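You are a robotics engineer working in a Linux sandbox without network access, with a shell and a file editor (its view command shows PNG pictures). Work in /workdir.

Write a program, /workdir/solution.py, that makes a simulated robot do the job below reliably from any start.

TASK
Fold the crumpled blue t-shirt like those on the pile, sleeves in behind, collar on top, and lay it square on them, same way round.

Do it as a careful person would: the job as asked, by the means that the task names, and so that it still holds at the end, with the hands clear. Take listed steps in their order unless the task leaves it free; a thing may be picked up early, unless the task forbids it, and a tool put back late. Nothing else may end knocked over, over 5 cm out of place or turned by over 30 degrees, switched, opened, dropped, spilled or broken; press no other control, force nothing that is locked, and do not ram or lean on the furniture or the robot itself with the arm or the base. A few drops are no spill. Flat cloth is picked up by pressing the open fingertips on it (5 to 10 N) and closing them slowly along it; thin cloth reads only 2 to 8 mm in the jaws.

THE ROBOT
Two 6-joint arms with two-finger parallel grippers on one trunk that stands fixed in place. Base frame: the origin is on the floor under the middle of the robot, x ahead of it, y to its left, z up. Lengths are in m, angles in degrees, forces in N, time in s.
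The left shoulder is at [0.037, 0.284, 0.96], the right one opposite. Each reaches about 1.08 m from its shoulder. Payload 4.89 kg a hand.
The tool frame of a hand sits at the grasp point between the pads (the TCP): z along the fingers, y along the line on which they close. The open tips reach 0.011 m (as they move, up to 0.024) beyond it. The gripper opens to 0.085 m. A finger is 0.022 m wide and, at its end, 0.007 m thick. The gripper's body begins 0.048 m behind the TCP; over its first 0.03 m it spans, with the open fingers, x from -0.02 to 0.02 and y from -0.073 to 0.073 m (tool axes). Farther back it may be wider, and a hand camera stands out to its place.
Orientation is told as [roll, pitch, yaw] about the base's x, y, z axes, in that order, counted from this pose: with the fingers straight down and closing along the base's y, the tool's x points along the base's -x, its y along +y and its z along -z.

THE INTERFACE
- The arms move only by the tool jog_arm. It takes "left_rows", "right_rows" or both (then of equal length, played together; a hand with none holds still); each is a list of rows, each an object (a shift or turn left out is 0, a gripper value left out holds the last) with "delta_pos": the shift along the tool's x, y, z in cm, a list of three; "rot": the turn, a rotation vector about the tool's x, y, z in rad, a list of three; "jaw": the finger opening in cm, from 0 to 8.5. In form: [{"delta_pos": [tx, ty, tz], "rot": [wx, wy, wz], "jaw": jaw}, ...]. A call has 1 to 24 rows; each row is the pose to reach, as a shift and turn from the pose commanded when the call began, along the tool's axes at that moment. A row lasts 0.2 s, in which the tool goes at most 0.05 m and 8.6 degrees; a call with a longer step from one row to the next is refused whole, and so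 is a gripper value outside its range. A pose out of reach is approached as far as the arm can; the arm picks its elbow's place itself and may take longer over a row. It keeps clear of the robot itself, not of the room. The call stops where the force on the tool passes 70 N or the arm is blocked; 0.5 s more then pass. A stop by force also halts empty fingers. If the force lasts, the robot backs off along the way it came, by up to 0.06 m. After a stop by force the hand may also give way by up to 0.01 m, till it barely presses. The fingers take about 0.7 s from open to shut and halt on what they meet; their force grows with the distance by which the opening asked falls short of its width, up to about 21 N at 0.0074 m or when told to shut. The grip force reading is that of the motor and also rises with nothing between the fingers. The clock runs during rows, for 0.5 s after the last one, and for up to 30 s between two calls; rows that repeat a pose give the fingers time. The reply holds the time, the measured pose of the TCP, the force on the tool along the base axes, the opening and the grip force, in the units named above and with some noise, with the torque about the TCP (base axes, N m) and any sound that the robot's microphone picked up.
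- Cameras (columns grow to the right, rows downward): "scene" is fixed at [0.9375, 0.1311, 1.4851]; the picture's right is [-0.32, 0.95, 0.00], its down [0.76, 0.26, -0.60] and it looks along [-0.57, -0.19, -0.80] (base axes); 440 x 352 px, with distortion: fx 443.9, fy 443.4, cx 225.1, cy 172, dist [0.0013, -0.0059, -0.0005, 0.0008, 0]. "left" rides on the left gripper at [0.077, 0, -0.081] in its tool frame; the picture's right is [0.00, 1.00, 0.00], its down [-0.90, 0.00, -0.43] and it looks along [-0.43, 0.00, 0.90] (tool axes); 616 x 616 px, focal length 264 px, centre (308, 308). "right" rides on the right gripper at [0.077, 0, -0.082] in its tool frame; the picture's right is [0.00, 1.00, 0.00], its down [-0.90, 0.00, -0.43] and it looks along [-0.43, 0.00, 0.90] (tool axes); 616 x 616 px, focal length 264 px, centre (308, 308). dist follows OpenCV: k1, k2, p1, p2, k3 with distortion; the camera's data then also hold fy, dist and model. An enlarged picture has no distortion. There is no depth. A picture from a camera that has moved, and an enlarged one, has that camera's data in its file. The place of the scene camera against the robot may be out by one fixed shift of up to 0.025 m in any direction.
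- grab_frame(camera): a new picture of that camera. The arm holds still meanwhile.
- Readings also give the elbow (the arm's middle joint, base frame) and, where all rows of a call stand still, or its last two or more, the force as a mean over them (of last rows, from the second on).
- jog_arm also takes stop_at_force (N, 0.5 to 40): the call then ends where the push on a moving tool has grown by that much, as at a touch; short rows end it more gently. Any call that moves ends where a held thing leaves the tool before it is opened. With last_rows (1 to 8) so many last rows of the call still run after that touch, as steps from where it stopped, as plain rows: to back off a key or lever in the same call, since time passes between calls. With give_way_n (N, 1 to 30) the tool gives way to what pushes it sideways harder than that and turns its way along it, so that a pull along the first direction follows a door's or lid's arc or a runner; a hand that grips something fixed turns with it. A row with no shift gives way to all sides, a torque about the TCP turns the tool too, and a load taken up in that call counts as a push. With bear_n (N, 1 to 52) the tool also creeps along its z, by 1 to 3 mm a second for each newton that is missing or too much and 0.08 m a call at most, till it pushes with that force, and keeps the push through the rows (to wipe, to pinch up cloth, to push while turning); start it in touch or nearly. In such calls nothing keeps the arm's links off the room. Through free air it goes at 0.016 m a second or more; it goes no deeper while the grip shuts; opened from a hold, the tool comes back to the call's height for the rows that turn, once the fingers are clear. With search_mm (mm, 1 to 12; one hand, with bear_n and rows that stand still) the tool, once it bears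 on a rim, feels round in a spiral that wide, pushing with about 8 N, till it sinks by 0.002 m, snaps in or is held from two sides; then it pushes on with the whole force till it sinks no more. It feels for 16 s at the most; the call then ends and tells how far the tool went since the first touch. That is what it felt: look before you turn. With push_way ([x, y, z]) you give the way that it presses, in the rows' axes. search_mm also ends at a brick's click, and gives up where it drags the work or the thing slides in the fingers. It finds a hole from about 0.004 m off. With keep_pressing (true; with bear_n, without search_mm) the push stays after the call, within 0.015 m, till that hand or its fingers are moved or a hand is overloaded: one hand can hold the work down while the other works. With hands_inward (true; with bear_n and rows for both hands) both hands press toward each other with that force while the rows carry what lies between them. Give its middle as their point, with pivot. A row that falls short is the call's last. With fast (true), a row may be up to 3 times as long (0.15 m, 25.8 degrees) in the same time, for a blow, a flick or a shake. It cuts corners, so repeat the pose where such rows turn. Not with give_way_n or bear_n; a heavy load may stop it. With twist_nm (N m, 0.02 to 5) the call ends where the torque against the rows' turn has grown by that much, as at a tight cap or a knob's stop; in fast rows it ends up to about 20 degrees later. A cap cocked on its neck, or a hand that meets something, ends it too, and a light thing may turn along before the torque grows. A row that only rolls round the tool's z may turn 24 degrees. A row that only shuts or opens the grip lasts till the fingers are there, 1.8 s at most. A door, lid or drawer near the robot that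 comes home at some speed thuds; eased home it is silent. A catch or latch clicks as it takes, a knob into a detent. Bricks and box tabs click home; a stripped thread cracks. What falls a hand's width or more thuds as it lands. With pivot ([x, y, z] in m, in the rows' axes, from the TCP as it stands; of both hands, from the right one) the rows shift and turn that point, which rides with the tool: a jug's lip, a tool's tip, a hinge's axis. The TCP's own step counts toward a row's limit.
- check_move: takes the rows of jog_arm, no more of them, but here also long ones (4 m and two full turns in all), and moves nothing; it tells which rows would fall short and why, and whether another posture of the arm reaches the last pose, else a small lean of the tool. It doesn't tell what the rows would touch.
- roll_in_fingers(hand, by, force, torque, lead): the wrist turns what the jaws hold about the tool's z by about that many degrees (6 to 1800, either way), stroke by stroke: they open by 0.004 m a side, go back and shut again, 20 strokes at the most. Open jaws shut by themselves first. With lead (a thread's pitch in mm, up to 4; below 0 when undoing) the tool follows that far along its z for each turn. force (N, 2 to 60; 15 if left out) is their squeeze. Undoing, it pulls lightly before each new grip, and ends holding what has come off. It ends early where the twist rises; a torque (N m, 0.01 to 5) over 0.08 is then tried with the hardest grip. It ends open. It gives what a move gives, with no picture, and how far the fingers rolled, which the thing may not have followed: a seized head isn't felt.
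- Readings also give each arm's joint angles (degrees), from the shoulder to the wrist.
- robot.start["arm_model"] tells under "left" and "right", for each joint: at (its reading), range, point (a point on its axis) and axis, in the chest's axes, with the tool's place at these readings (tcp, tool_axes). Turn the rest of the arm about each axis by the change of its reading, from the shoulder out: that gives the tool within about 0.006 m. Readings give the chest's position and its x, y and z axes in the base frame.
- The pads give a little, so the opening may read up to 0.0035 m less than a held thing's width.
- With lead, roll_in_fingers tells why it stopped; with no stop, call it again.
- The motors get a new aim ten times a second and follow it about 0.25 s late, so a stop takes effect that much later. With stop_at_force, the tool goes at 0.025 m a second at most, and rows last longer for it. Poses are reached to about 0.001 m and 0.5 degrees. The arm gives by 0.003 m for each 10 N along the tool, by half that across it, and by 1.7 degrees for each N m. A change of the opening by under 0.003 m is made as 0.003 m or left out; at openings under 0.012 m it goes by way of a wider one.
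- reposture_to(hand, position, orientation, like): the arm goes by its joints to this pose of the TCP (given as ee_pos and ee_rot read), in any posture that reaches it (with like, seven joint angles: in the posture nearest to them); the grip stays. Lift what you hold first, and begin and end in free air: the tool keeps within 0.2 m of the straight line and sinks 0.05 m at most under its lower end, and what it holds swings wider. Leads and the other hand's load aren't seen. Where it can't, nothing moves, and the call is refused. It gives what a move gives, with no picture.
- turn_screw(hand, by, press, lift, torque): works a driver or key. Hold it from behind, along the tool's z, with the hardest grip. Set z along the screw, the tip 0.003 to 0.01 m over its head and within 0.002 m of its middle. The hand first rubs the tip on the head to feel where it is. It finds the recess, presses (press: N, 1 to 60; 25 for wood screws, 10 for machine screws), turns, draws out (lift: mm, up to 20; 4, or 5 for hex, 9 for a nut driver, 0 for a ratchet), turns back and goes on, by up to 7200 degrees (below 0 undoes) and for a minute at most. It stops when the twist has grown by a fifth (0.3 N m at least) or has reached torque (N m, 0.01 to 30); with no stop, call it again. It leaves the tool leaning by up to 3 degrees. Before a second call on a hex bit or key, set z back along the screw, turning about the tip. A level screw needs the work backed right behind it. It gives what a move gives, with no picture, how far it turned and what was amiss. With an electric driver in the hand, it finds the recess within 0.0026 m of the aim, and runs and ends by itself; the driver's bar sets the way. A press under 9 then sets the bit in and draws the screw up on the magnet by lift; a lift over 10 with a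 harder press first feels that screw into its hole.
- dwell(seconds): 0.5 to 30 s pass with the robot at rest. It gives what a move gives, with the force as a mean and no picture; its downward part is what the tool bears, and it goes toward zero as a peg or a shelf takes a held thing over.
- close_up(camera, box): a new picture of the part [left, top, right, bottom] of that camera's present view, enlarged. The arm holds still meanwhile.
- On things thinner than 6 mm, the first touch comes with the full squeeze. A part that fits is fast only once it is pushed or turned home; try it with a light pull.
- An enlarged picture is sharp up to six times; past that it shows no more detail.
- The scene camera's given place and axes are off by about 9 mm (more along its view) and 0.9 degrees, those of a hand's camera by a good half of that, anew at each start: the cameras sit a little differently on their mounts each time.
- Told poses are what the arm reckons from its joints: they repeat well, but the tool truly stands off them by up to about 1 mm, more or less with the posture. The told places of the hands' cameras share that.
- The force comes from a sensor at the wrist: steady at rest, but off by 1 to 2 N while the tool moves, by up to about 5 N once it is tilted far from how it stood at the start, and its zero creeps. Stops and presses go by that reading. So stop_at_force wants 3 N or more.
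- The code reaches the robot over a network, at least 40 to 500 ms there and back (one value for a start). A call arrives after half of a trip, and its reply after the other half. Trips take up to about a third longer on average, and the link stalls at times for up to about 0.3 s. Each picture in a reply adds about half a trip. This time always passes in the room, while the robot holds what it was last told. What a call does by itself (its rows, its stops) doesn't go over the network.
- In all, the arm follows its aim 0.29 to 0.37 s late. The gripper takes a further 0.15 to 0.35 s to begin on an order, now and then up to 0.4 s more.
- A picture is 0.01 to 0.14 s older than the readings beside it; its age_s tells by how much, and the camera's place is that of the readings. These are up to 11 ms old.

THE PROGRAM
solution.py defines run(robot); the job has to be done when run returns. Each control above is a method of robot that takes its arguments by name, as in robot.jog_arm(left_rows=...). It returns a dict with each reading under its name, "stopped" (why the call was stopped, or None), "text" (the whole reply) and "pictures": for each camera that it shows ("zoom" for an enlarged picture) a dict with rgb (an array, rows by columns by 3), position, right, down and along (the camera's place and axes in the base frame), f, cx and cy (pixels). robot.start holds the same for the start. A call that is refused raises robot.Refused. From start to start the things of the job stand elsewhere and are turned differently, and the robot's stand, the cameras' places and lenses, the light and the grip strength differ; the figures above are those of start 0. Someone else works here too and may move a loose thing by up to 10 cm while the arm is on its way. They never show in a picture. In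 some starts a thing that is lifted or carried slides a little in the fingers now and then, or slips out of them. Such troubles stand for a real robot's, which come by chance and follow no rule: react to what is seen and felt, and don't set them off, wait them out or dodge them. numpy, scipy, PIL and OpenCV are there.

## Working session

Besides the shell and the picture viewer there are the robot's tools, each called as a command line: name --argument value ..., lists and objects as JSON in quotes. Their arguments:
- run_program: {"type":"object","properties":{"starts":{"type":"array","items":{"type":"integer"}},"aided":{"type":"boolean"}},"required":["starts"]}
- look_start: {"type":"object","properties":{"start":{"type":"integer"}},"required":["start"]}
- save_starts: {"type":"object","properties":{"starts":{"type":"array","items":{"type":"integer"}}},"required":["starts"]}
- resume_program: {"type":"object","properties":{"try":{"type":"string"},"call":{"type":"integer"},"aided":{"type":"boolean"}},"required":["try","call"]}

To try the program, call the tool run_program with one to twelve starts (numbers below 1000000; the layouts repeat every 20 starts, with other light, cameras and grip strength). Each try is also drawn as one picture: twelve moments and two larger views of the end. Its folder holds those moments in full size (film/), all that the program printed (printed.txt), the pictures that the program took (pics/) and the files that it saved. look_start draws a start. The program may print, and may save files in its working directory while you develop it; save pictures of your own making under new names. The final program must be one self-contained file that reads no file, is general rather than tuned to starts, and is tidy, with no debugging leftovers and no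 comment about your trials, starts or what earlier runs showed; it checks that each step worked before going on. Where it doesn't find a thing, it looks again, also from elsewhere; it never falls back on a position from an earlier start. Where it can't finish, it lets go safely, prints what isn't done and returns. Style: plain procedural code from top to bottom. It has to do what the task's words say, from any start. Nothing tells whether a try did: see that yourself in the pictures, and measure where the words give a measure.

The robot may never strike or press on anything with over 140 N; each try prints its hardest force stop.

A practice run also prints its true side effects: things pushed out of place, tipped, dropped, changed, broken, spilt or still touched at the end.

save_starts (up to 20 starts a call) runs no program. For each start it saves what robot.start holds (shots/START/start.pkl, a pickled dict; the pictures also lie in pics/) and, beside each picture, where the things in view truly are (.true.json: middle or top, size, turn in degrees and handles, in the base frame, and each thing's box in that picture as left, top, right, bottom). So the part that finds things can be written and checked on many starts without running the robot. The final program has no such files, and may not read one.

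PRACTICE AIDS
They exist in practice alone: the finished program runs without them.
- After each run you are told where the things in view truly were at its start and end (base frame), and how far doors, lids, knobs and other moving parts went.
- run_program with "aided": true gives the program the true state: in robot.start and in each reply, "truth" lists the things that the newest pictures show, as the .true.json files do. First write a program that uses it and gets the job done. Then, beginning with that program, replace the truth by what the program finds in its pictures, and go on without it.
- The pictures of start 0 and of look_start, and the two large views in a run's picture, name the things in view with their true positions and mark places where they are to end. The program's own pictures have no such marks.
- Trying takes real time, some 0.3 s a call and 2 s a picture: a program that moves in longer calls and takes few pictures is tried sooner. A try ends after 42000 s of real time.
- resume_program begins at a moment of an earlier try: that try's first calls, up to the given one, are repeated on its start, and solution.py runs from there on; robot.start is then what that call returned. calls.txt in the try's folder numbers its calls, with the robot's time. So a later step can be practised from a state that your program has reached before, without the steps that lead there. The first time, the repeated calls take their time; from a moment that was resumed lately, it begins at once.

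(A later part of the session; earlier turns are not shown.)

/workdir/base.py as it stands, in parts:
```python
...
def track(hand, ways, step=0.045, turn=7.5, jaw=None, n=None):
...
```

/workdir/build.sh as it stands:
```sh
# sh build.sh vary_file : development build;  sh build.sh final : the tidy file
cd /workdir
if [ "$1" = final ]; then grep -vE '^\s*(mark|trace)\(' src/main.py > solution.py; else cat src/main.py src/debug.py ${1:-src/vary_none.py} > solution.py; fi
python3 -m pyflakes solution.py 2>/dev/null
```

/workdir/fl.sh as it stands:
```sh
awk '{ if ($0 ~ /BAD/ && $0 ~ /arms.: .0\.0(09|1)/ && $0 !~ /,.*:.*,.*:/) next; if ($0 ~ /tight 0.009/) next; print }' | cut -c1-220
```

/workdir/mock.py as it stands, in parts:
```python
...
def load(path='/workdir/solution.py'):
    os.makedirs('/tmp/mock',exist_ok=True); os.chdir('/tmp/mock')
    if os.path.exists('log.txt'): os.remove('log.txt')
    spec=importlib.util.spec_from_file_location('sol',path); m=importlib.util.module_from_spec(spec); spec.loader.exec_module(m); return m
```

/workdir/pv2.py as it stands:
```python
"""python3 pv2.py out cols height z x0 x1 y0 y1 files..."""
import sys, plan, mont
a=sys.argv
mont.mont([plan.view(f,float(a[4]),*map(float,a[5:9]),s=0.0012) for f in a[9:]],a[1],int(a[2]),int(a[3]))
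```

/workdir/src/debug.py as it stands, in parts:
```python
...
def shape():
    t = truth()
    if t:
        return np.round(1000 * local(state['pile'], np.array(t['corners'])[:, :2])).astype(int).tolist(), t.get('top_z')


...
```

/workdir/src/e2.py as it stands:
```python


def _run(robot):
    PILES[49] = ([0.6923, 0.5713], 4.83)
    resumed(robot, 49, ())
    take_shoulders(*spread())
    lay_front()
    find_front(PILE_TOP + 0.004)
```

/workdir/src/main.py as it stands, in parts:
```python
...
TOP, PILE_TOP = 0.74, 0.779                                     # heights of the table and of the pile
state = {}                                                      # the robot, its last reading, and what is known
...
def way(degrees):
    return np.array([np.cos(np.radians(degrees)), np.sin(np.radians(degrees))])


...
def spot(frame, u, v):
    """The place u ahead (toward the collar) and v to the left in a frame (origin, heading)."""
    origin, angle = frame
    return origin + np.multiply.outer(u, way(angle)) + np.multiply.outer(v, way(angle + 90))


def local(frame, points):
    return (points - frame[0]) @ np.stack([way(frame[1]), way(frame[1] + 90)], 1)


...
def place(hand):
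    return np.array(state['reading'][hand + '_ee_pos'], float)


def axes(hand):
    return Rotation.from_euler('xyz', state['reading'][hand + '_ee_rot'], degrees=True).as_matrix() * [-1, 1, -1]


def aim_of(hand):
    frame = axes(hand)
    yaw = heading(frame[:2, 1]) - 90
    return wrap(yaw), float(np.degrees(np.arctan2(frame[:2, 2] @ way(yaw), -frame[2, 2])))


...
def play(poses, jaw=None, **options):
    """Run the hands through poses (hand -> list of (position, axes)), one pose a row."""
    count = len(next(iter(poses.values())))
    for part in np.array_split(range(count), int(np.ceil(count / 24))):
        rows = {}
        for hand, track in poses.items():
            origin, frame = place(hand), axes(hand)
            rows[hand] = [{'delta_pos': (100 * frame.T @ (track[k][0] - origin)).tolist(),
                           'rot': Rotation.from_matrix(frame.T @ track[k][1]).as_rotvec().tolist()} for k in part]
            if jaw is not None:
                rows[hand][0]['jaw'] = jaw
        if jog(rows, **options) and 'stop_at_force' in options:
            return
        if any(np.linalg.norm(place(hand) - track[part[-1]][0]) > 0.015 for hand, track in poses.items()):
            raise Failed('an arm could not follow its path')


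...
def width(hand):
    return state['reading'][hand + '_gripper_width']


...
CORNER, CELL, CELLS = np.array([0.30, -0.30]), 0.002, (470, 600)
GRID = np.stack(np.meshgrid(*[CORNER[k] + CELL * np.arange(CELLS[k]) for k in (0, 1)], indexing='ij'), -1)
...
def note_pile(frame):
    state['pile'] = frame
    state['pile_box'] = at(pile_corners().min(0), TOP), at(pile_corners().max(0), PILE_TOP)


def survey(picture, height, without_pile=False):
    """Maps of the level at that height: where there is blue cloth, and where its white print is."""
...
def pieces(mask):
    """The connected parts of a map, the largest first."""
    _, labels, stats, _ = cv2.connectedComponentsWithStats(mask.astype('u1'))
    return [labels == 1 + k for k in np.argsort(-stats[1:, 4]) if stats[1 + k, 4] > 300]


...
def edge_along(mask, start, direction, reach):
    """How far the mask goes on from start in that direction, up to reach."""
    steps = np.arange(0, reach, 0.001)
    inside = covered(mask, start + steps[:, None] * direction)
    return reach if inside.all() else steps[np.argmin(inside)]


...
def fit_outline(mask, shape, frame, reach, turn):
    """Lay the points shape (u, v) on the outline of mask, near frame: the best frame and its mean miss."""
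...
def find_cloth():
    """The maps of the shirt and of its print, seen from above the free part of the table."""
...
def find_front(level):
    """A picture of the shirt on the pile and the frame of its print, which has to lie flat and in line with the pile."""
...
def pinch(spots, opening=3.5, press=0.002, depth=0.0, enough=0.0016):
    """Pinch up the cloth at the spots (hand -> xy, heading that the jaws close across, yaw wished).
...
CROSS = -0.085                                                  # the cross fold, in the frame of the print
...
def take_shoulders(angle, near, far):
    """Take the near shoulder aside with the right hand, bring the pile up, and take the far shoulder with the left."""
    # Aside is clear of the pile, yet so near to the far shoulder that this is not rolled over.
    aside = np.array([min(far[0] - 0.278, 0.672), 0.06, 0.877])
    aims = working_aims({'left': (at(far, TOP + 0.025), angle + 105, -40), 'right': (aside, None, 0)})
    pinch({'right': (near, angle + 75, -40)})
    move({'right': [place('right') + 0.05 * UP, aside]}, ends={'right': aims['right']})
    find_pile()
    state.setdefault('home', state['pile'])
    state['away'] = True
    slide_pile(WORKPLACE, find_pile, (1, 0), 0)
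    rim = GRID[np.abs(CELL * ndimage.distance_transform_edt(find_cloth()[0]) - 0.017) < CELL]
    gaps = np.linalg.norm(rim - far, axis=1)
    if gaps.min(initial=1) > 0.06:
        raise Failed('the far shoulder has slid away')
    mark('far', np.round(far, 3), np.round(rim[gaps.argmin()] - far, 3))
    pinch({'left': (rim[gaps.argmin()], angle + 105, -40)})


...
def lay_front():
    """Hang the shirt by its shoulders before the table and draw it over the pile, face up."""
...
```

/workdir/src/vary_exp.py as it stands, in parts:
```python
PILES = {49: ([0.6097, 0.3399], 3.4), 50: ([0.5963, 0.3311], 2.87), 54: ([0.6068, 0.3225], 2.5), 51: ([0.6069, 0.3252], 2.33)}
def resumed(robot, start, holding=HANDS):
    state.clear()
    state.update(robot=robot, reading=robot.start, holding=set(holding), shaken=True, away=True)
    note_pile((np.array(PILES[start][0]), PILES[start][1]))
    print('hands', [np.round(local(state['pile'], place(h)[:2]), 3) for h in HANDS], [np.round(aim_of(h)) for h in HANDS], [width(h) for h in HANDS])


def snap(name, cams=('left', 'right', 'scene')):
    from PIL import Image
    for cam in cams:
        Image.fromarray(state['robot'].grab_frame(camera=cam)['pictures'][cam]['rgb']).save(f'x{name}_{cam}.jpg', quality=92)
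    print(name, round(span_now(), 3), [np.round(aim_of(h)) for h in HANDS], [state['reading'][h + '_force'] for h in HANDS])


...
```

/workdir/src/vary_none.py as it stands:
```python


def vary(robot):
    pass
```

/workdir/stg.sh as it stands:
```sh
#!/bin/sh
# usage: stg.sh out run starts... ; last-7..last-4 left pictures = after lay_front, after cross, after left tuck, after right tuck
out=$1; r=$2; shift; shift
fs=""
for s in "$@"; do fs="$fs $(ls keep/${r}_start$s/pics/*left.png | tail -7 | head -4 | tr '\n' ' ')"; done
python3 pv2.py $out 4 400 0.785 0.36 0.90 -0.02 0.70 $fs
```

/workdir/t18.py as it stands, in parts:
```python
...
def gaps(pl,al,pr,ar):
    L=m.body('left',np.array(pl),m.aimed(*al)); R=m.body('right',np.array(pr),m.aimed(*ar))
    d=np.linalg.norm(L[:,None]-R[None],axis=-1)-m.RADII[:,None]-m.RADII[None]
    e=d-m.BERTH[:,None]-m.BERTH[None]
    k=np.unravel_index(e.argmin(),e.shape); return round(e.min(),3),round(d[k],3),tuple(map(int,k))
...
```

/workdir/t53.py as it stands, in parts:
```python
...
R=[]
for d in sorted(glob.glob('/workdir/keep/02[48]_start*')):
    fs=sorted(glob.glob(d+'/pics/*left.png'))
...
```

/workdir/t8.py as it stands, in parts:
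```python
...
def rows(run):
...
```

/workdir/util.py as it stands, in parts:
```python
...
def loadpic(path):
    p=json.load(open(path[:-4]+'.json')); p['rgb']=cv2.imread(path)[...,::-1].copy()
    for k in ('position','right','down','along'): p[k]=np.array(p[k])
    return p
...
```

```bash
cd /workdir; sed -n 25,85p runs/029_start73/calls.txt | tr '\n' ';'; cat mock.py | head -90
```

```text
25 79.9 s jog_arm;26 82.2 s jog_arm;27 86.4 s jog_arm;28 88.6 s jog_arm;29 90.0 s jog_arm;30 92.6 s jog_arm;31 93.0 s grab_frame;32 97.4 s jog_arm;33 99.2 s jog_arm;34 102.9 s jog_arm;35 108.9 s jog_arm;36 110.7 s jog_arm;37 112.7 s jog_arm;38 113.9 s jog_arm;39 117.3 s jog_arm;40 120.3 s jog_arm;41 120.7 s grab_frame;42 123.2 s jog_arm;43 126.8 s jog_arm;44 131.3 s jog_arm;45 133.6 s jog_arm;46 133.9 s grab_frame;47 137.1 s jog_arm;48 141.5 s jog_arm;49 144.2 s jog_arm;50 144.5 s grab_frame;51 146.5 s jog_arm;52 146.8 s grab_frame;53 149.9 s jog_arm;54 151.8 s jog_arm;55 156.4 s jog_arm;56 158.0 s jog_arm;57 159.4 s jog_arm;58 163.7 s jog_arm;59 168.2 s jog_arm;60 173.1 s jog_arm;61 179.1 s jog_arm;62 182.7 s jog_arm;63 184.2 s jog_arm;64 187.2 s jog_arm;65 191.3 s jog_arm;66 191.6 s grab_frame;67 193.7 s jog_arm;68 195.0 s jog_arm;69 196.8 s jog_arm;70 199.9 s jog_arm;71 203.2 s jog_arm;72 206.6 s jog_arm;73 208.2 s jog_arm;74 209.4 s jog_arm;75 214.4 s jog_arm;76 218.9 s jog_arm;77 221.1 s jog_arm;78 222.5 s jog_arm;79 225.6 s jog_arm;80 225.9 s grab_frame;81 229.2 s jog_arm;82 234.0 s jog_arm;83 236.7 s jog_arm;84 237.0 s grab_frame;85 239.6 s jog_arm;"""Kinematic stand-in for the robot: checks row limits, reach and clearances, draws flat polygons."""
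import numpy as np, cv2, pickle, sys, os, importlib.util, time
from scipy.spatial.transform import Rotation as Rot
import kin
def aimof(f):
    y=np.arctan2(f[1,1],f[0,1])-np.pi/2
    return '(%d,%d)'%(round((np.degrees(y)+180)%360-180),round(np.degrees(np.arctan2(f[0,2]*np.cos(y)+f[1,2]*np.sin(y),-f[2,2]))))
class Refused(Exception): pass
class Mock:
    Refused=Refused
    def __init__(s,i=0,scene=None,verbose=True):
        s.start=pickle.load(open(f'/workdir/shots/{i}/start.pkl','rb'))
        s.p={h:np.array(s.start[h+'_ee_pos']) for h in ('left','right')}
        s.R={h:kin.rpy(*s.start[h+'_ee_rot']) for h in s.p}
        s.w={h:0.085 for h in s.p}; s.t=0; s.n=0; s.scene=scene; s.verbose=verbose; s.truth=None; s.j={}; s.cpu=time.process_time(); s.think=0
    def reply(s,stopped=None):
        r={'stopped':stopped,'text':'','time_s':round(s.t,1),'pictures':{}}
        for h in s.p:
            r[h+'_ee_pos']=s.p[h].round(4).tolist()
            r[h+'_ee_rot']=Rot.from_matrix(s.R[h]@kin.DOWN).as_euler('xyz',degrees=True).round(1).tolist()
            r[h+'_force']=[0,0,0]; r[h+'_gripper_width']=s.w[h]; r[h+'_gripper_force']=20
        if s.truth: r['truth']=s.truth(s)
        s.cpu=time.process_time()
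        return r
    def jog_arm(s,left_rows=None,right_rows=None,fast=False,stop_at_force=None,**kw):
        s.think+=time.process_time()-s.cpu
        s.n+=1; rows={h:r for h,r in (('left',left_rows),('right',right_rows)) if r}
        n={len(r) for r in rows.values()}; assert len(n)==1; n=n.pop(); assert 1<=n<=24
        if stop_at_force==3: n=int(n*0.55+0.5)
        lost=None
        if getattr(s,'slip',None):
            import inspect
            names=[f.function for f in inspect.stack()]
            if s.slip[0] in names and 'pinch' not in names and 'find_front' not in names:
                s.sn=getattr(s,'sn',0)+1
                if s.sn>=int(s.slip[1]) and s.w[s.slip[2]]<0.01: lost=s.slip[2]; n=max(1,n//2); s.slip=None
        p0,R0=dict(s.p),dict(s.R); worst={}; k=3 if fast else 1
        def w(name,v,i):
            if name not in worst or v<worst[name][0]: worst[name]=(v,i)
        for i in range(n):
            for h,r in rows.items():
                p=p0[h]+R0[h]@np.array(r[i].get('delta_pos',[0,0,0]))/100; R=R0[h]@Rot.from_rotvec(r[i].get('rot',[0,0,0])).as_matrix()
                if np.linalg.norm(p-s.p[h])>0.05*k or np.degrees(Rot.from_matrix(R@s.R[h].T).magnitude())>8.6*k: raise Refused(f'row {i} too far')
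                s.p[h],s.R[h]=p,R
                if 'jaw' in r[i]: assert 0<=r[i]['jaw']<=8.5; s.w[h]=max(0.0045,r[i]['jaw']/100)
            K={h:kin.ik(h,s.p[h],s.R[h]) for h in s.p}
            for h in rows:
                q=K[h]
                if q is None: w(h+' inner',-1,i); continue
                w(h+' reach',0.816-q['L']+0.012,i)
                if 'caps' not in q: continue
                w(h+' panel',kin.panel(q),i); w(h+' table',kin.table(q)+0.01,i)
                w(h+' stand',kin.boxdist(q['caps'][2:6],np.array([-0.2,-0.6,0]),np.array([0.17,0.6,0.8]))-0.02,i)
                w(h+' sing',(q['sing']-0.2)/4,i); w(h+' j7',(175-abs(q['j'][6]))/300,i); w(h+' j4',(164-q['j'][3])/300,i)
                if h in s.j: w(h+' jump',(45*k-abs(q['j']-s.j[h]).max())/300,i)
                s.j[h]=q['j']
            if all(q and 'caps' in q for q in K.values()): w('arms',kin.armdist(K['left'],K['right'])-0.01,i)
        s.t+=0.2*n+0.9+(1.2 if n==1 else 0)+(0.8 if stop_at_force else 0)
        bad={a:(round(float(v),3),i) for a,(v,i) in worst.items() if v<0.014}
        if s.verbose or bad: print(s.n,'t=%.0f'%s.t,n,*[f'{h[0]}{s.p[h].round(2)}{aimof(s.R[h])}' for h in rows],'BAD '+str(bad) if bad else '')
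        if lost: return s.reply(f'What the {lost} hand held has left the tool')
        return s.reply('as much as was asked' if stop_at_force else None)
    def dwell(s,seconds): s.n+=1; s.t+=seconds; return s.reply()
    def picture(s,camera,box=None):
        s.n+=1; s.t+=0.4
        if camera=='scene': return {'pictures':{'scene':s.start['pictures']['scene']},'text':'','stopped':None}
        R=s.R[camera]; pic={'position':s.p[camera]+R@[0.077,0,-0.081],'right':R@[0,1,0],'down':R@[-0.9025,0,-0.4307],'along':R@[-0.4307,0,0.9025],'f':263.7,'cx':308.,'cy':308.}
        if box is not None:
            z=616/max(box[2]-box[0],box[3]-box[1]); pic.update(f=263.7*z,cx=(308-box[0])*z,cy=(308-box[1])*z)
        u,v=np.meshgrid(np.arange(616),np.arange(616))
        d=pic['along']+((u-pic['cx'])/pic['f'])[...,None]*pic['right']+((v-pic['cy'])/pic['f'])[...,None]*pic['down']
        im=np.zeros((616,616,3),'u1'); im[:]=(150,145,130)
        def paint(poly,z,col):
            t=(z-pic['position'][2])/d[...,2]; P=pic['position'][:2]+d[...,:2]*t[...,None]
            m=np.zeros((1400,1600),'u1'); cv2.fillPoly(m,[((np.array(poly)[:,::-1]+[0.4,0])*1000).astype('i4')],1)
            k=cv2.remap(m,((P[...,1]+0.4)*1000).astype('f4'),(P[...,0]*1000).astype('f4'),cv2.INTER_NEAREST)
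            im[(k>0)&(t>0)]=col
        paint([(0.41,-0.2),(1.21,-0.2),(1.21,1),(0.41,1)],0.74,(90,120,97))
        for item in s.scene(s): paint(*item)
        pic['rgb']=im; s.cpu=time.process_time()
        return {'pictures':{'zoom' if box is not None else camera:pic},'text':'','stopped':None}
    def grab_frame(s,camera): return s.picture(camera)
    def close_up(s,camera,box): return s.picture(camera,box)
    def check_move(s,**kw): return {'text':''}
BLUE=(60,78,105)
def load(path='/workdir/solution.py'):
    os.makedirs('/tmp/mock',exist_ok=True); os.chdir('/tmp/mock')
    if os.path.exists('log.txt'): os.remove('log.txt')
    spec=importlib.util.spec_from_file_location('sol',path); m=importlib.util.module_from_spec(spec); spec.loader.exec_module(m); return m
```

```bash
cd /workdir; python3 - <<'E'
s=open('src/main.py').read()
def rep(a,b):
    global s
    assert s.count(a)==1,a
    s=s.replace(a,b)
rep("""            origin, frame = place(hand), axes(hand)
            rows[hand]""","""            origin, frame = track[part[0] - 1] if part[0] else (place(hand), axes(hand))
            rows[hand]""")
rep("""    rim = GRID[np.abs(CELL * ndimage.distance_transform_edt(find_cloth()[0]) - 0.017) < CELL]
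""","""    # One finger comes down beside the cloth, so that the jaws take the seam with both layers.
    rim = GRID[np.abs(CELL * ndimage.distance_transform_edt(find_cloth()[0]) - 0.009) < CELL]
""")
rep("""pinch({'left': (rim[gaps.argmin()], angle + 105, -40)})""","""pinch({'left': (rim[gaps.argmin()], angle + 105, -40)}, opening=4.2)""")
open('src/main.py','w').write(s)
E
cat > t58.py <<'E'
import mock,util,numpy as np
m=mock.load('/workdir/solution.py')
m.note_pile((np.array([0.69,0.57]),0.0))
cloth=m.pieces(m.survey(util.loadpic('/workdir/keep/029_start73/pics/043_left.png'),m.TOP+0.006,True)[0])[0]
frame=m.fit_outline(cloth,m.YOKE,(np.array([0.675,-0.02]),48.0),0.08,10)[0]
frame,miss=m.fit_outline(cloth,m.SHOULDERS,frame,0.01,3)
inner,outward=m.spot(frame,0.14,np.array([0.19,-0.138])),(m.way(frame[1]),m.way(frame[1]-30))
near,far=[p+(m.edge_along(cloth,p,out,0.103)-0.018)*out for p,out in zip(inner,outward)]
print('ANGLE, FAR = %.2f, np.array(%s)'%(frame[1],far.round(4).tolist()))
E
python3 -W ignore t58.py > src/e2.py; cat >> src/e2.py <<'E'
EXTRA = 0.0


def _run(robot):
    PILES[73] = ([0.60486, 0.32613], 2.47)
    resumed(robot, 73, ('right',))
    rim = GRID[np.abs(CELL * ndimage.distance_transform_edt(find_cloth()[0]) - 0.009) < CELL]
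    xy = rim[np.linalg.norm(rim - FAR, axis=1).argmin()] + EXTRA * way(ANGLE - 20)
    print('pinch', xy, FAR)
    pinch({'left': (xy, ANGLE + 105, -40)}, opening=4.2)
    print('caught', width('left'), width('right'), aim_of('left'))
    snap('a', ('left', 'right'))
    lay_front()
    frame = find_front(PILE_TOP + 0.004)[1]
    print('front', frame, local(state['pile'], spot(frame, CROSS, 0)))
E
head -1 src/e2.py; cat src/exp_base2.py src/e2.py > src/vary_exp.py; sh build.sh src/vary_exp.py
```

```text
ANGLE, FAR = 49.03, np.array([0.9528, 0.0253])
```

resume_program --try "029_start73" --call 51

```text
start 73: the program ran to its end; ended at 193 s after 18 calls; force stops 0; side effects: clean tees was pushed out of place; picture: runs/030_start73/film.png
truly, at the start (base frame, m): blue work t-shirt middle [0.759, -0.07, 0.779], its own corners (two of the hem, then the upper outer ends) [[0.64, -0.013, 0.742], [0.715, -0.046, 0.742], [0.74, -0.136, 0.741], [0.692, 0.059, 0.741]], the middle of its top edge [0.879, -0.091, 0.742], 14% lying open
truly, at the end (base frame, m): blue work t-shirt middle [0.582, 0.302, 0.734], its own corners (two of the hem, then the upper outer ends) [[0.384, 0.466, 0.541], [0.378, 0.088, 0.547], [0.657, 0.073, 0.748], [0.693, 0.606, 0.741]], the middle of its top edge [0.84, 0.296, 0.742], 59% lying open
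hands [array([ 0.069, -0.166]), array([ 0.056, -0.269])] [array([-90.,  11.]), array([-0., 70.])] [0.0851, 0.0039]
pinch [0.958 0.026] [0.9528 0.0253]
caught 0.0037 0.0039 (-40.07144217165498, 40.000272746039784)
a 0.292 [array([-40.,  40.]), array([-0., 70.])] [[0.3, 3.8, -0.6], [-0.9, -2.6, 0.2]]
front (array([0.60298086, 0.30051777]), np.float64(2.0)) [-0.08797833 -0.0248102 ]
```

```bash
cd /workdir; sh build.sh final; d=$(ls -d runs/030_*); ls $d $d/pics; cut -c1-230 $d/log.txt; cat mont.py | head -20; python3 pv2.py v/a.jpg 1 600 0.775 0.36 0.90 -0.02 0.62 $(ls $d/pics/*left.png | tail -1); python3 - <<E
import cv2,numpy as np
ims=[cv2.imread(f) for f in ('v/a.jpg','$d/xa_left.jpg','$d/xa_right.jpg')]
cv2.imwrite('v/a.jpg',np.hstack([cv2.resize(i,(i.shape[1]*616//i.shape[0],616)) for i in ims if i is not None]))
E
```

```text
runs/030_start73:
calls.txt
film
film.png
log.txt
pics
printed.txt
solution.py
xa_left.jpg
xa_right.jpg

runs/030_start73/pics:
072_left.json
072_left.png
080_left.json
080_left.png
081_right.json
081_right.png
093_left.json
093_left.png
#1 t=147.8 w=1571 l:[0.6799, 0.1629, 1.2796] a(-90,11) F[-0.3, 0.8, 0.0] w85.1 g0.0 r:[0.6729, 0.0597, 0.8763] a(-0,70) F[-1.4, -2.6, 0.0] w3.9 g29.8 
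== picture
#2 t=151.2 w=1604 l:[0.946, 0.0363, 0.7768] a(-40,40) F[0.3, 3.3, 0.4] w42.1 g0.0 r:[0.6728, 0.0597, 0.8762] a(-0,70) F[-1.2, -2.7, 0.0] w3.9 g29.5 
#3 t=153.1 w=1622 l:[0.9465, 0.0355, 0.766] a(-40,40) F[0.0, 3.7, 1.6] w42.3 g0.9 r:[0.6726, 0.06, 0.8763] a(-0,70) F[-1.1, -2.6, 0.1] w3.9 g29.6 
== pinch left [0.958 0.026] ((-40.0), (40.0)) z 0.0009
#4 t=156.9 w=1668 l:[0.9467, 0.0358, 0.7673] a(-40,40) F[0.8, 3.3, 4.9] w5.5 g1.8 r:[0.6725, 0.06, 0.8764] a(-0,70) F[-1.3, -2.6, 0.1] w3.9 g30.3 
#5 t=158.5 w=1691 l:[0.9468, 0.0358, 0.767] a(-40,40) F[0.3, 3.5, 5.1] w3.7 g29.9 r:[0.6725, 0.06, 0.8764] a(-0,70) F[-1.2, -2.8, 0.0] w3.9 g30.0 
== grip ('left', 0.0037, 29.9, 5.1)
#6 t=159.7 w=1708 l:[0.9462, 0.0356, 0.7775] a(-40,40) F[0.3, 3.8, -0.6] w3.7 g29.7 r:[0.6726, 0.06, 0.8763] a(-0,70) F[-0.9, -2.6, 0.2] w3.9 g29.9 
== held ('left', 0.0037, 29.7)
#7 t=164.7 w=1783 l:[0.8315, 0.2114, 1.2822] a(50,40) F[1.6, -0.1, -2.6] w3.7 g29.5 r:[0.5539, 0.1123, 1.2823] a(25,57) F[-0.9, -2.7, -0.3] w3.9 g29.3 
#8 t=169.0 w=1849 l:[0.3405, 0.4904, 1.3407] a(100,0) F[0.4, -0.5, -0.9] w3.7 g30.1 r:[0.3413, 0.1615, 1.3398] a(60,30) F[-0.5, -1.3, 0.2] w3.9 g29.9 
#9 t=173.7 w=1906 l:[0.3405, 0.4894, 1.3405] a(100,0) F[0.6, -2.7, -0.8] w3.7 g29.9 r:[0.3416, 0.079, 1.3391] a(60,30) F[-0.9, 0.7, 0.1] w3.9 g29.2 
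== span 0.41 None None
#10 t=179.5 w=1995 l:[0.7719, 0.5246, 0.814] a(100,-0) F[-1.3, -4.9, -0.2] w3.7 g29.9 r:[0.7707, 0.1268, 0.8142] a(-20,50) F[-1.2, 3.0, 0.1] w3.9 g29.6 
#11 t=183.1 w=2036 l:[0.7715, 0.5237, 0.8133] a(100,-0) F[0.8, 0.2, 0.0] w49.9 g0.1 r:[0.7701, 0.1267, 0.8145] a(-20,50) F[-0.8, -1.8, 0.0] w49.7 g0.0 
#12 t=185.4 w=2038 l:[0.7706, 0.5273, 0.8895] a(100,-0) F[0.6, 0.2, -0.5] w49.9 g0.1 r:[0.7597, 0.1288, 0.885] a(-20,50) F[-0.4, -1.2, 0.1] w49.7 g0.1 
#13 t=188.2 w=2040 l:[0.7709, 0.5265, 0.8891] a(100,-0) F[0.3, -0.1, -0.4] w49.9 g0.1 r:[0.2888, -0.1579, 1.0794] a(20,0) F[0.9, 0.3, -0.8] w49.7 g0.1 
#14 t=192.1 w=2042 l:[0.5853, 0.2263, 1.2571] a(-90,-0) F[0.8, 0.8, -0.7] w84.9 g0.1 r:[0.2892, -0.1577, 1.0796] a(20,0) F[0.9, 0.3, -0.3] w49.7 g0.1 
== picture
== front [-0.003 -0.026] -0.5 0.174 0.119
== shape None
import sys,cv2,numpy as np,glob
def mont(files,out,cols=4,h=400,rot=False,label=True):
    ims=[]
    for f in files:
        m=cv2.imread(f) if isinstance(f,str) else f
        if rot: m=m[::-1,::-1].copy()
        m=cv2.resize(m,(int(m.shape[1]*h/m.shape[0]),h),interpolation=cv2.INTER_AREA)
        if label and isinstance(f,str): cv2.putText(m,f.replace('runs/','').replace('pics/','').replace('start','s')[:-4],(3,14),0,0.45,(0,255,255),1)
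        ims.append(m)
    w=max(m.shape[1] for m in ims)
    ims=[cv2.copyMakeBorder(m,0,0,0,w-m.shape[1],0) for m in ims]
    while len(ims)%cols: ims.append(np.zeros_like(ims[0]))
    cv2.imwrite(out,np.vstack([np.hstack(ims[i:i+cols]) for i in range(0,len(ims),cols)]),[cv2.IMWRITE_JPEG_QUALITY,88])
if __name__=='__main__':
    mont(sys.argv[4:],sys.argv[1],int(sys.argv[2]),abs(int(sys.argv[3])),int(sys.argv[3])<0)
```

View /workdir/v/a.jpg

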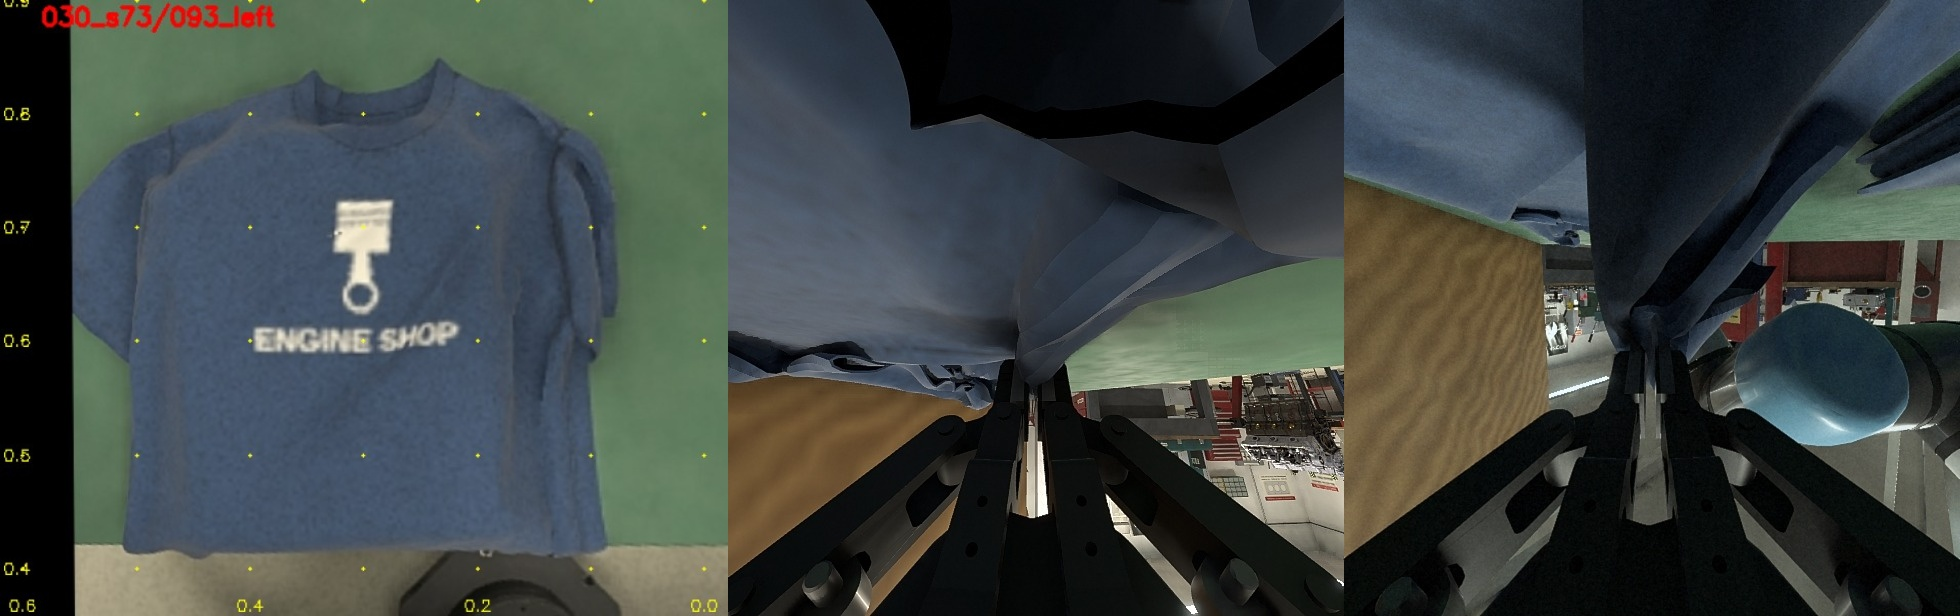

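```bash
cd /workdir; sed -i 's/^EXTRA = 0.0$/EXTRA = 0.015/' src/e2.py; cat src/exp_base2.py src/e2.py > src/vary_exp.py; sh build.sh src/vary_exp.py
```

```text
(no output)
```

resume_program --try "029_start73" --call 51

```text
start 73: the program ran to its end; ended at 201 s after 20 calls; force stops 0; side effects: clean tees was pushed out of place; picture: runs/031_start73/film.png
truly, at the start (base frame, m): blue work t-shirt middle [0.759, -0.07, 0.779], its own corners (two of the hem, then the upper outer ends) [[0.64, -0.013, 0.742], [0.715, -0.046, 0.742], [0.74, -0.136, 0.741], [0.692, 0.059, 0.741]], the middle of its top edge [0.879, -0.091, 0.742], 14% lying open
truly, at the end (base frame, m): blue work t-shirt middle [0.576, 0.307, 0.733], its own corners (two of the hem, then the upper outer ends) [[0.386, 0.45, 0.529], [0.375, 0.06, 0.553], [0.66, 0.088, 0.749], [0.65, 0.611, 0.741]], the middle of its top edge [0.82, 0.352, 0.742], 58% lying open
hands [array([ 0.069, -0.166]), array([ 0.056, -0.269])] [array([-90.,  11.]), array([-0., 70.])] [0.0851, 0.0039]
pinch [0.96911549 0.03527901] [0.9528 0.0253]
caught 0.0032 0.0039 (-39.528825032097245, 40.1002726165438)
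a 0.302 [array([-40.,  40.]), array([-0., 70.])] [[0.2, 3.2, -0.7], [-1.0, -2.9, 0.1]]
front (array([0.59660733, 0.30726921]), np.float64(4.5)) [-0.09400448 -0.02149855]
```

```bash
cd /workdir; sh build.sh final; d=$(ls -d runs/031_*); grep '==' $d/log.txt | cut -c1-200; python3 pv2.py v/a.jpg 1 600 0.775 0.36 0.90 -0.02 0.62 $(ls $d/pics/*left.png | tail -1); diff solution_029.py solution.py; grep -nE 'mark|trace|truth|open\(' solution.py; (timeout 100 python3 -W ignore t1.py 0 0 15:tuck:2:right | sh fl.sh | tail -8)
```

```text
== picture
== pinch left [0.969 0.035] ((-40.0), (40.0)) z 0.0001
== grip ('left', 0.0064, 4.7, 6.7)
== grip ('left', 0.0032, 30.1, 0.5)
== held ('left', 0.0032, 29.4)
== span 0.418 None None
== picture
== front [-0.009 -0.018] 2.0 0.178 0.12
== shape None
241c241
<             origin, frame = place(hand), axes(hand)
---
>             origin, frame = track[part[0] - 1] if part[0] else (place(hand), axes(hand))
741c741,742
<     rim = GRID[np.abs(CELL * ndimage.distance_transform_edt(find_cloth()[0]) - 0.017) < CELL]
---
>     # One finger comes down beside the cloth, so that the jaws take the seam with both layers.
>     rim = GRID[np.abs(CELL * ndimage.distance_transform_edt(find_cloth()[0]) - 0.009) < CELL]
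745c746
<     pinch({'left': (rim[gaps.argmin()], angle + 105, -40)})
---
>     pinch({'left': (rim[gaps.argmin()], angle + 105, -40)}, opening=4.2)
1 t=2 3 r[ 0.32 -0.23  1.06](0,0) BAD {'right panel': (0.003, 0)}
The shirt lies folded on the pile.
case 0 None think 13 t 276
Attempt 1 fell short: the cloth slipped out of the fingers.
The shirt lies folded on the pile.
case 15 ['tuck', '2', 'right'] think 23 t 516
```

View /workdir/v/a.jpg

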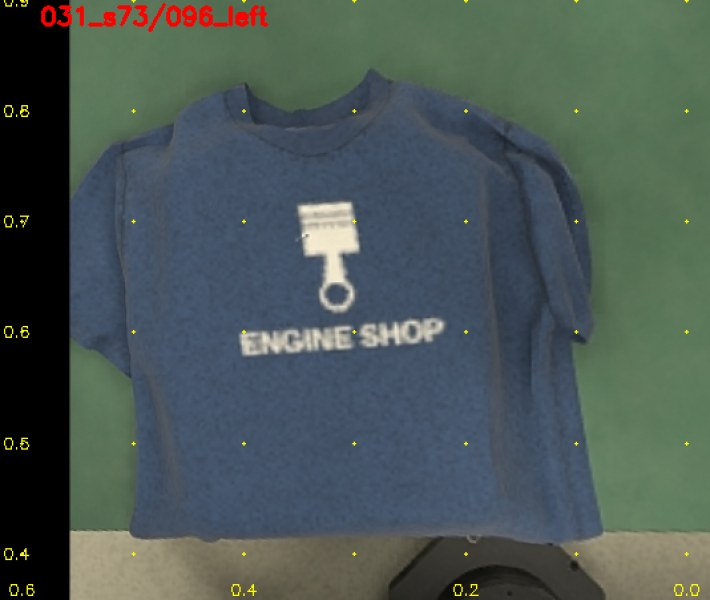

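```bash
cd /workdir; cp solution.py solution_032.py; cp src/main.py src/main_032.py; grep -cE 'mark|trace|truth|open\(|EXTRA' solution.py; tail -3 solution.py
```

```text
0
        state['holding'].clear()
        grip(HANDS, 8.5)
    print(f'The shirt is not neatly folded: {amiss}.' if amiss else 'The shirt lies folded on the pile.')
```

run_program --starts '[74,75,76,77]'

```text
start 74: the program ran to its end; ended at 545 s after 181 calls; force stops 0; side effects: none; picture: runs/032_start74/film.png
truly, at the start (base frame, m): blue work t-shirt middle [0.759, -0.069, 0.779], its own corners (two of the hem, then the upper outer ends) [[0.64, -0.013, 0.742], [0.715, -0.046, 0.742], [0.74, -0.135, 0.741], [0.692, 0.059, 0.741]], the middle of its top edge [0.879, -0.091, 0.742], 14% lying open
truly, at the end (base frame, m): blue work t-shirt middle [0.691, 0.523, 0.791], its own corners (two of the hem, then the upper outer ends) [[0.831, 0.574, 0.781], [0.741, 0.47, 0.785], [0.749, 0.478, 0.786], [0.733, 0.536, 0.795]], the middle of its top edge [0.877, 0.529, 0.786], 30% lying open
The shirt lies folded on the pile.

start 75: the program ran to its end; ended at 359 s after 143 calls; force stops 0; side effects: none; picture: runs/032_start75/film.png
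truly, at the start (base frame, m): blue work t-shirt middle [0.759, -0.07, 0.779], its own corners (two of the hem, then the upper outer ends) [[0.64, -0.013, 0.742], [0.715, -0.046, 0.742], [0.74, -0.136, 0.741], [0.692, 0.059, 0.741]], the middle of its top edge [0.879, -0.091, 0.742], 14% lying open
truly, at the end (base frame, m): blue work t-shirt middle [0.68, 0.56, 0.79], its own corners (two of the hem, then the upper outer ends) [[0.816, 0.649, 0.781], [0.794, 0.535, 0.785], [0.729, 0.554, 0.782], [0.728, 0.579, 0.793]], the middle of its top edge [0.87, 0.585, 0.781], 30% lying open
truly, parts that move: crane pump handle turns from 0 (shut) to 40 (open) degrees: -0 at the start, -0 to -0 on the way, -0 at the end
The shirt lies folded on the pile.

start 76: the program ran to its end; ended at 353 s after 130 calls; force stops 0; side effects: none; picture: runs/032_start76/film.png
truly, at the start (base frame, m): blue work t-shirt middle [0.759, -0.07, 0.779], its own corners (two of the hem, then the upper outer ends) [[0.64, -0.013, 0.742], [0.715, -0.046, 0.742], [0.74, -0.136, 0.741], [0.692, 0.059, 0.741]], the middle of its top edge [0.879, -0.091, 0.742], 14% lying open
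truly, at the end (base frame, m): blue work t-shirt middle [0.683, 0.544, 0.79], its own corners (two of the hem, then the upper outer ends) [[0.825, 0.595, 0.781], [0.808, 0.5, 0.781], [0.726, 0.546, 0.795], [0.733, 0.514, 0.785]], the middle of its top edge [0.871, 0.547, 0.781], 31% lying open
truly, parts that move: crane pump handle turns from 0 (shut) to 40 (open) degrees: -0 at the start, -0 to -0 on the way, -0 at the end
The shirt lies folded on the pile.

start 77: the program ran to its end; ended at 361 s after 126 calls; force stops 0; side effects: none; picture: runs/032_start77/film.png
truly, at the start (base frame, m): blue work t-shirt middle [0.759, -0.069, 0.779], its own corners (two of the hem, then the upper outer ends) [[0.64, -0.013, 0.742], [0.715, -0.046, 0.742], [0.74, -0.135, 0.741], [0.692, 0.059, 0.741]], the middle of its top edge [0.879, -0.091, 0.742], 14% lying open
truly, at the end (base frame, m): blue work t-shirt middle [0.664, 0.538, 0.793], its own corners (two of the hem, then the upper outer ends) [[0.684, 0.559, 0.787], [0.773, 0.499, 0.787], [0.705, 0.482, 0.78], [0.717, 0.547, 0.784]], the middle of its top edge [0.868, 0.553, 0.781], 30% lying open
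truly, parts that move: crane pump handle turns from 0 (shut) to 40 (open) degrees: -0 at the start, -0 to -0 on the way, -0 at the end
The shirt lies folded on the pile.
```

```bash
cd /workdir; L=""; for d in runs/032_*; do mkdir -p keep/$(basename $d); cp -r $d/pics keep/$(basename $d)/; L="$L $(ls keep/$(basename $d)/pics/*left.png | tail -1)"; done; python3 -W ignore meas.py 032; sed 's/02\[48\]_start/032_start/' t53.py > t54.py; python3 -W ignore t54.py | head -6; sh stg.sh v/a.jpg 032 74 75 76 77; python3 pv2.py v/b.jpg 4 480 0.79 0.46 0.92 0.33 0.81 $L
```

```text
74 pile 0.273 x 0.356  packet +13 x  +5 mm  edges l/r/near/far  +6  +7  -4  +9  jut 4  collar  +3  turn -0.9  creases 107
75 pile 0.276 x 0.360  packet +13 x  +6 mm  edges l/r/near/far +10  +2  -6 +12  jut 8  collar  +0  turn +0.2  creases 117
76 pile 0.266 x 0.347  packet +18 x  +2 mm  edges l/r/near/far  +6 +12  -4  +7  jut 3  collar  +3  turn -0.9  creases 31
77 pile 0.266 x 0.348  packet +14 x  +9 mm  edges l/r/near/far  +5  +9  +4  +5  jut 6  collar +10  turn +2.0  creases 187
[[75.     0.473  0.508  0.096  0.092 -0.121 -0.109  0.384  0.303]
 [74.     0.494  0.504  0.092  0.085 -0.111 -0.121  0.375  0.299]
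 [76.     0.505  0.512  0.092  0.083 -0.106 -0.105  0.363  0.3  ]
 [77.     0.513  0.509  0.104  0.091 -0.092 -0.11   0.372  0.294]]
[ 0.096  0.12  -0.048] 0.0049 0.0046
[ 0.087 -0.088 -0.034] 0.0038 0.0036
```

View /workdir/v/b.jpg

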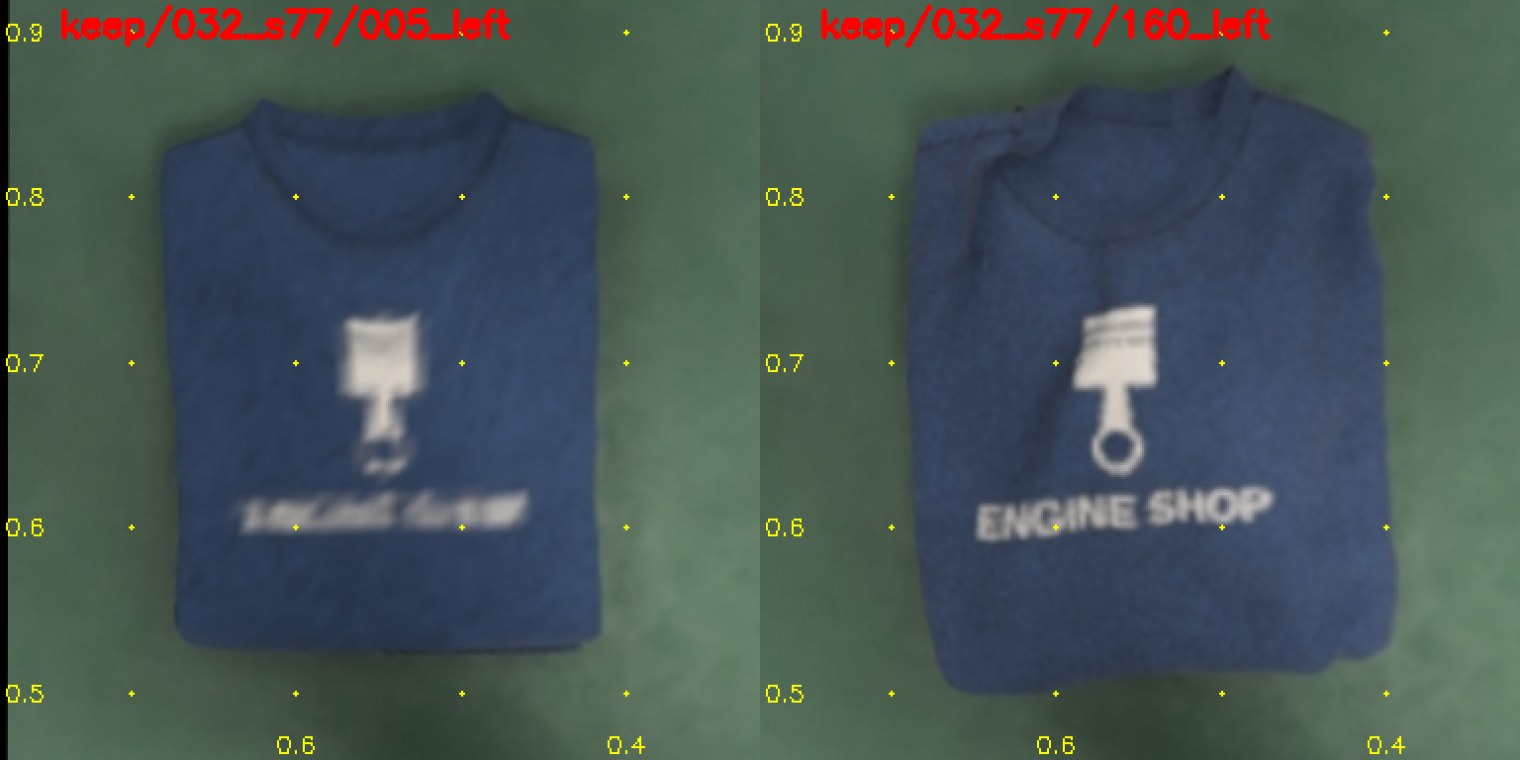

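```bash
cd /workdir; cmp solution.py runs/032_start77/solution.py && echo "same as tested"; grep -cE 'mark|trace|truth|open\(' solution.py; python3 pv2.py v/b.jpg 2 760 0.79 0.46 0.92 0.32 0.78 $(ls keep/032_start77/pics/*left.png | sed -n 2p) $(ls keep/032_start77/pics/*left.png | tail -1)
```

```text
same as tested
0
```

View /workdir/v/b.jpg

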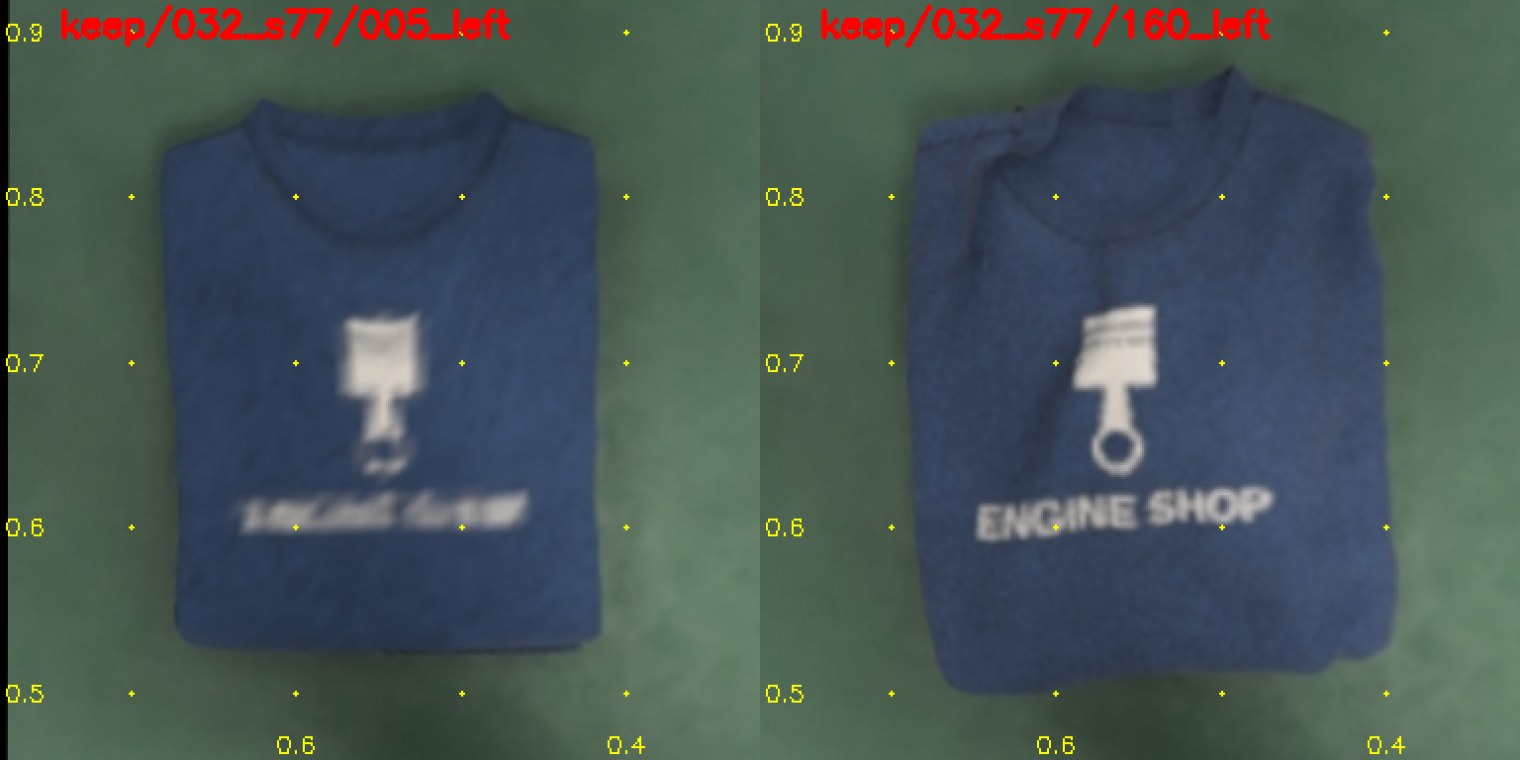

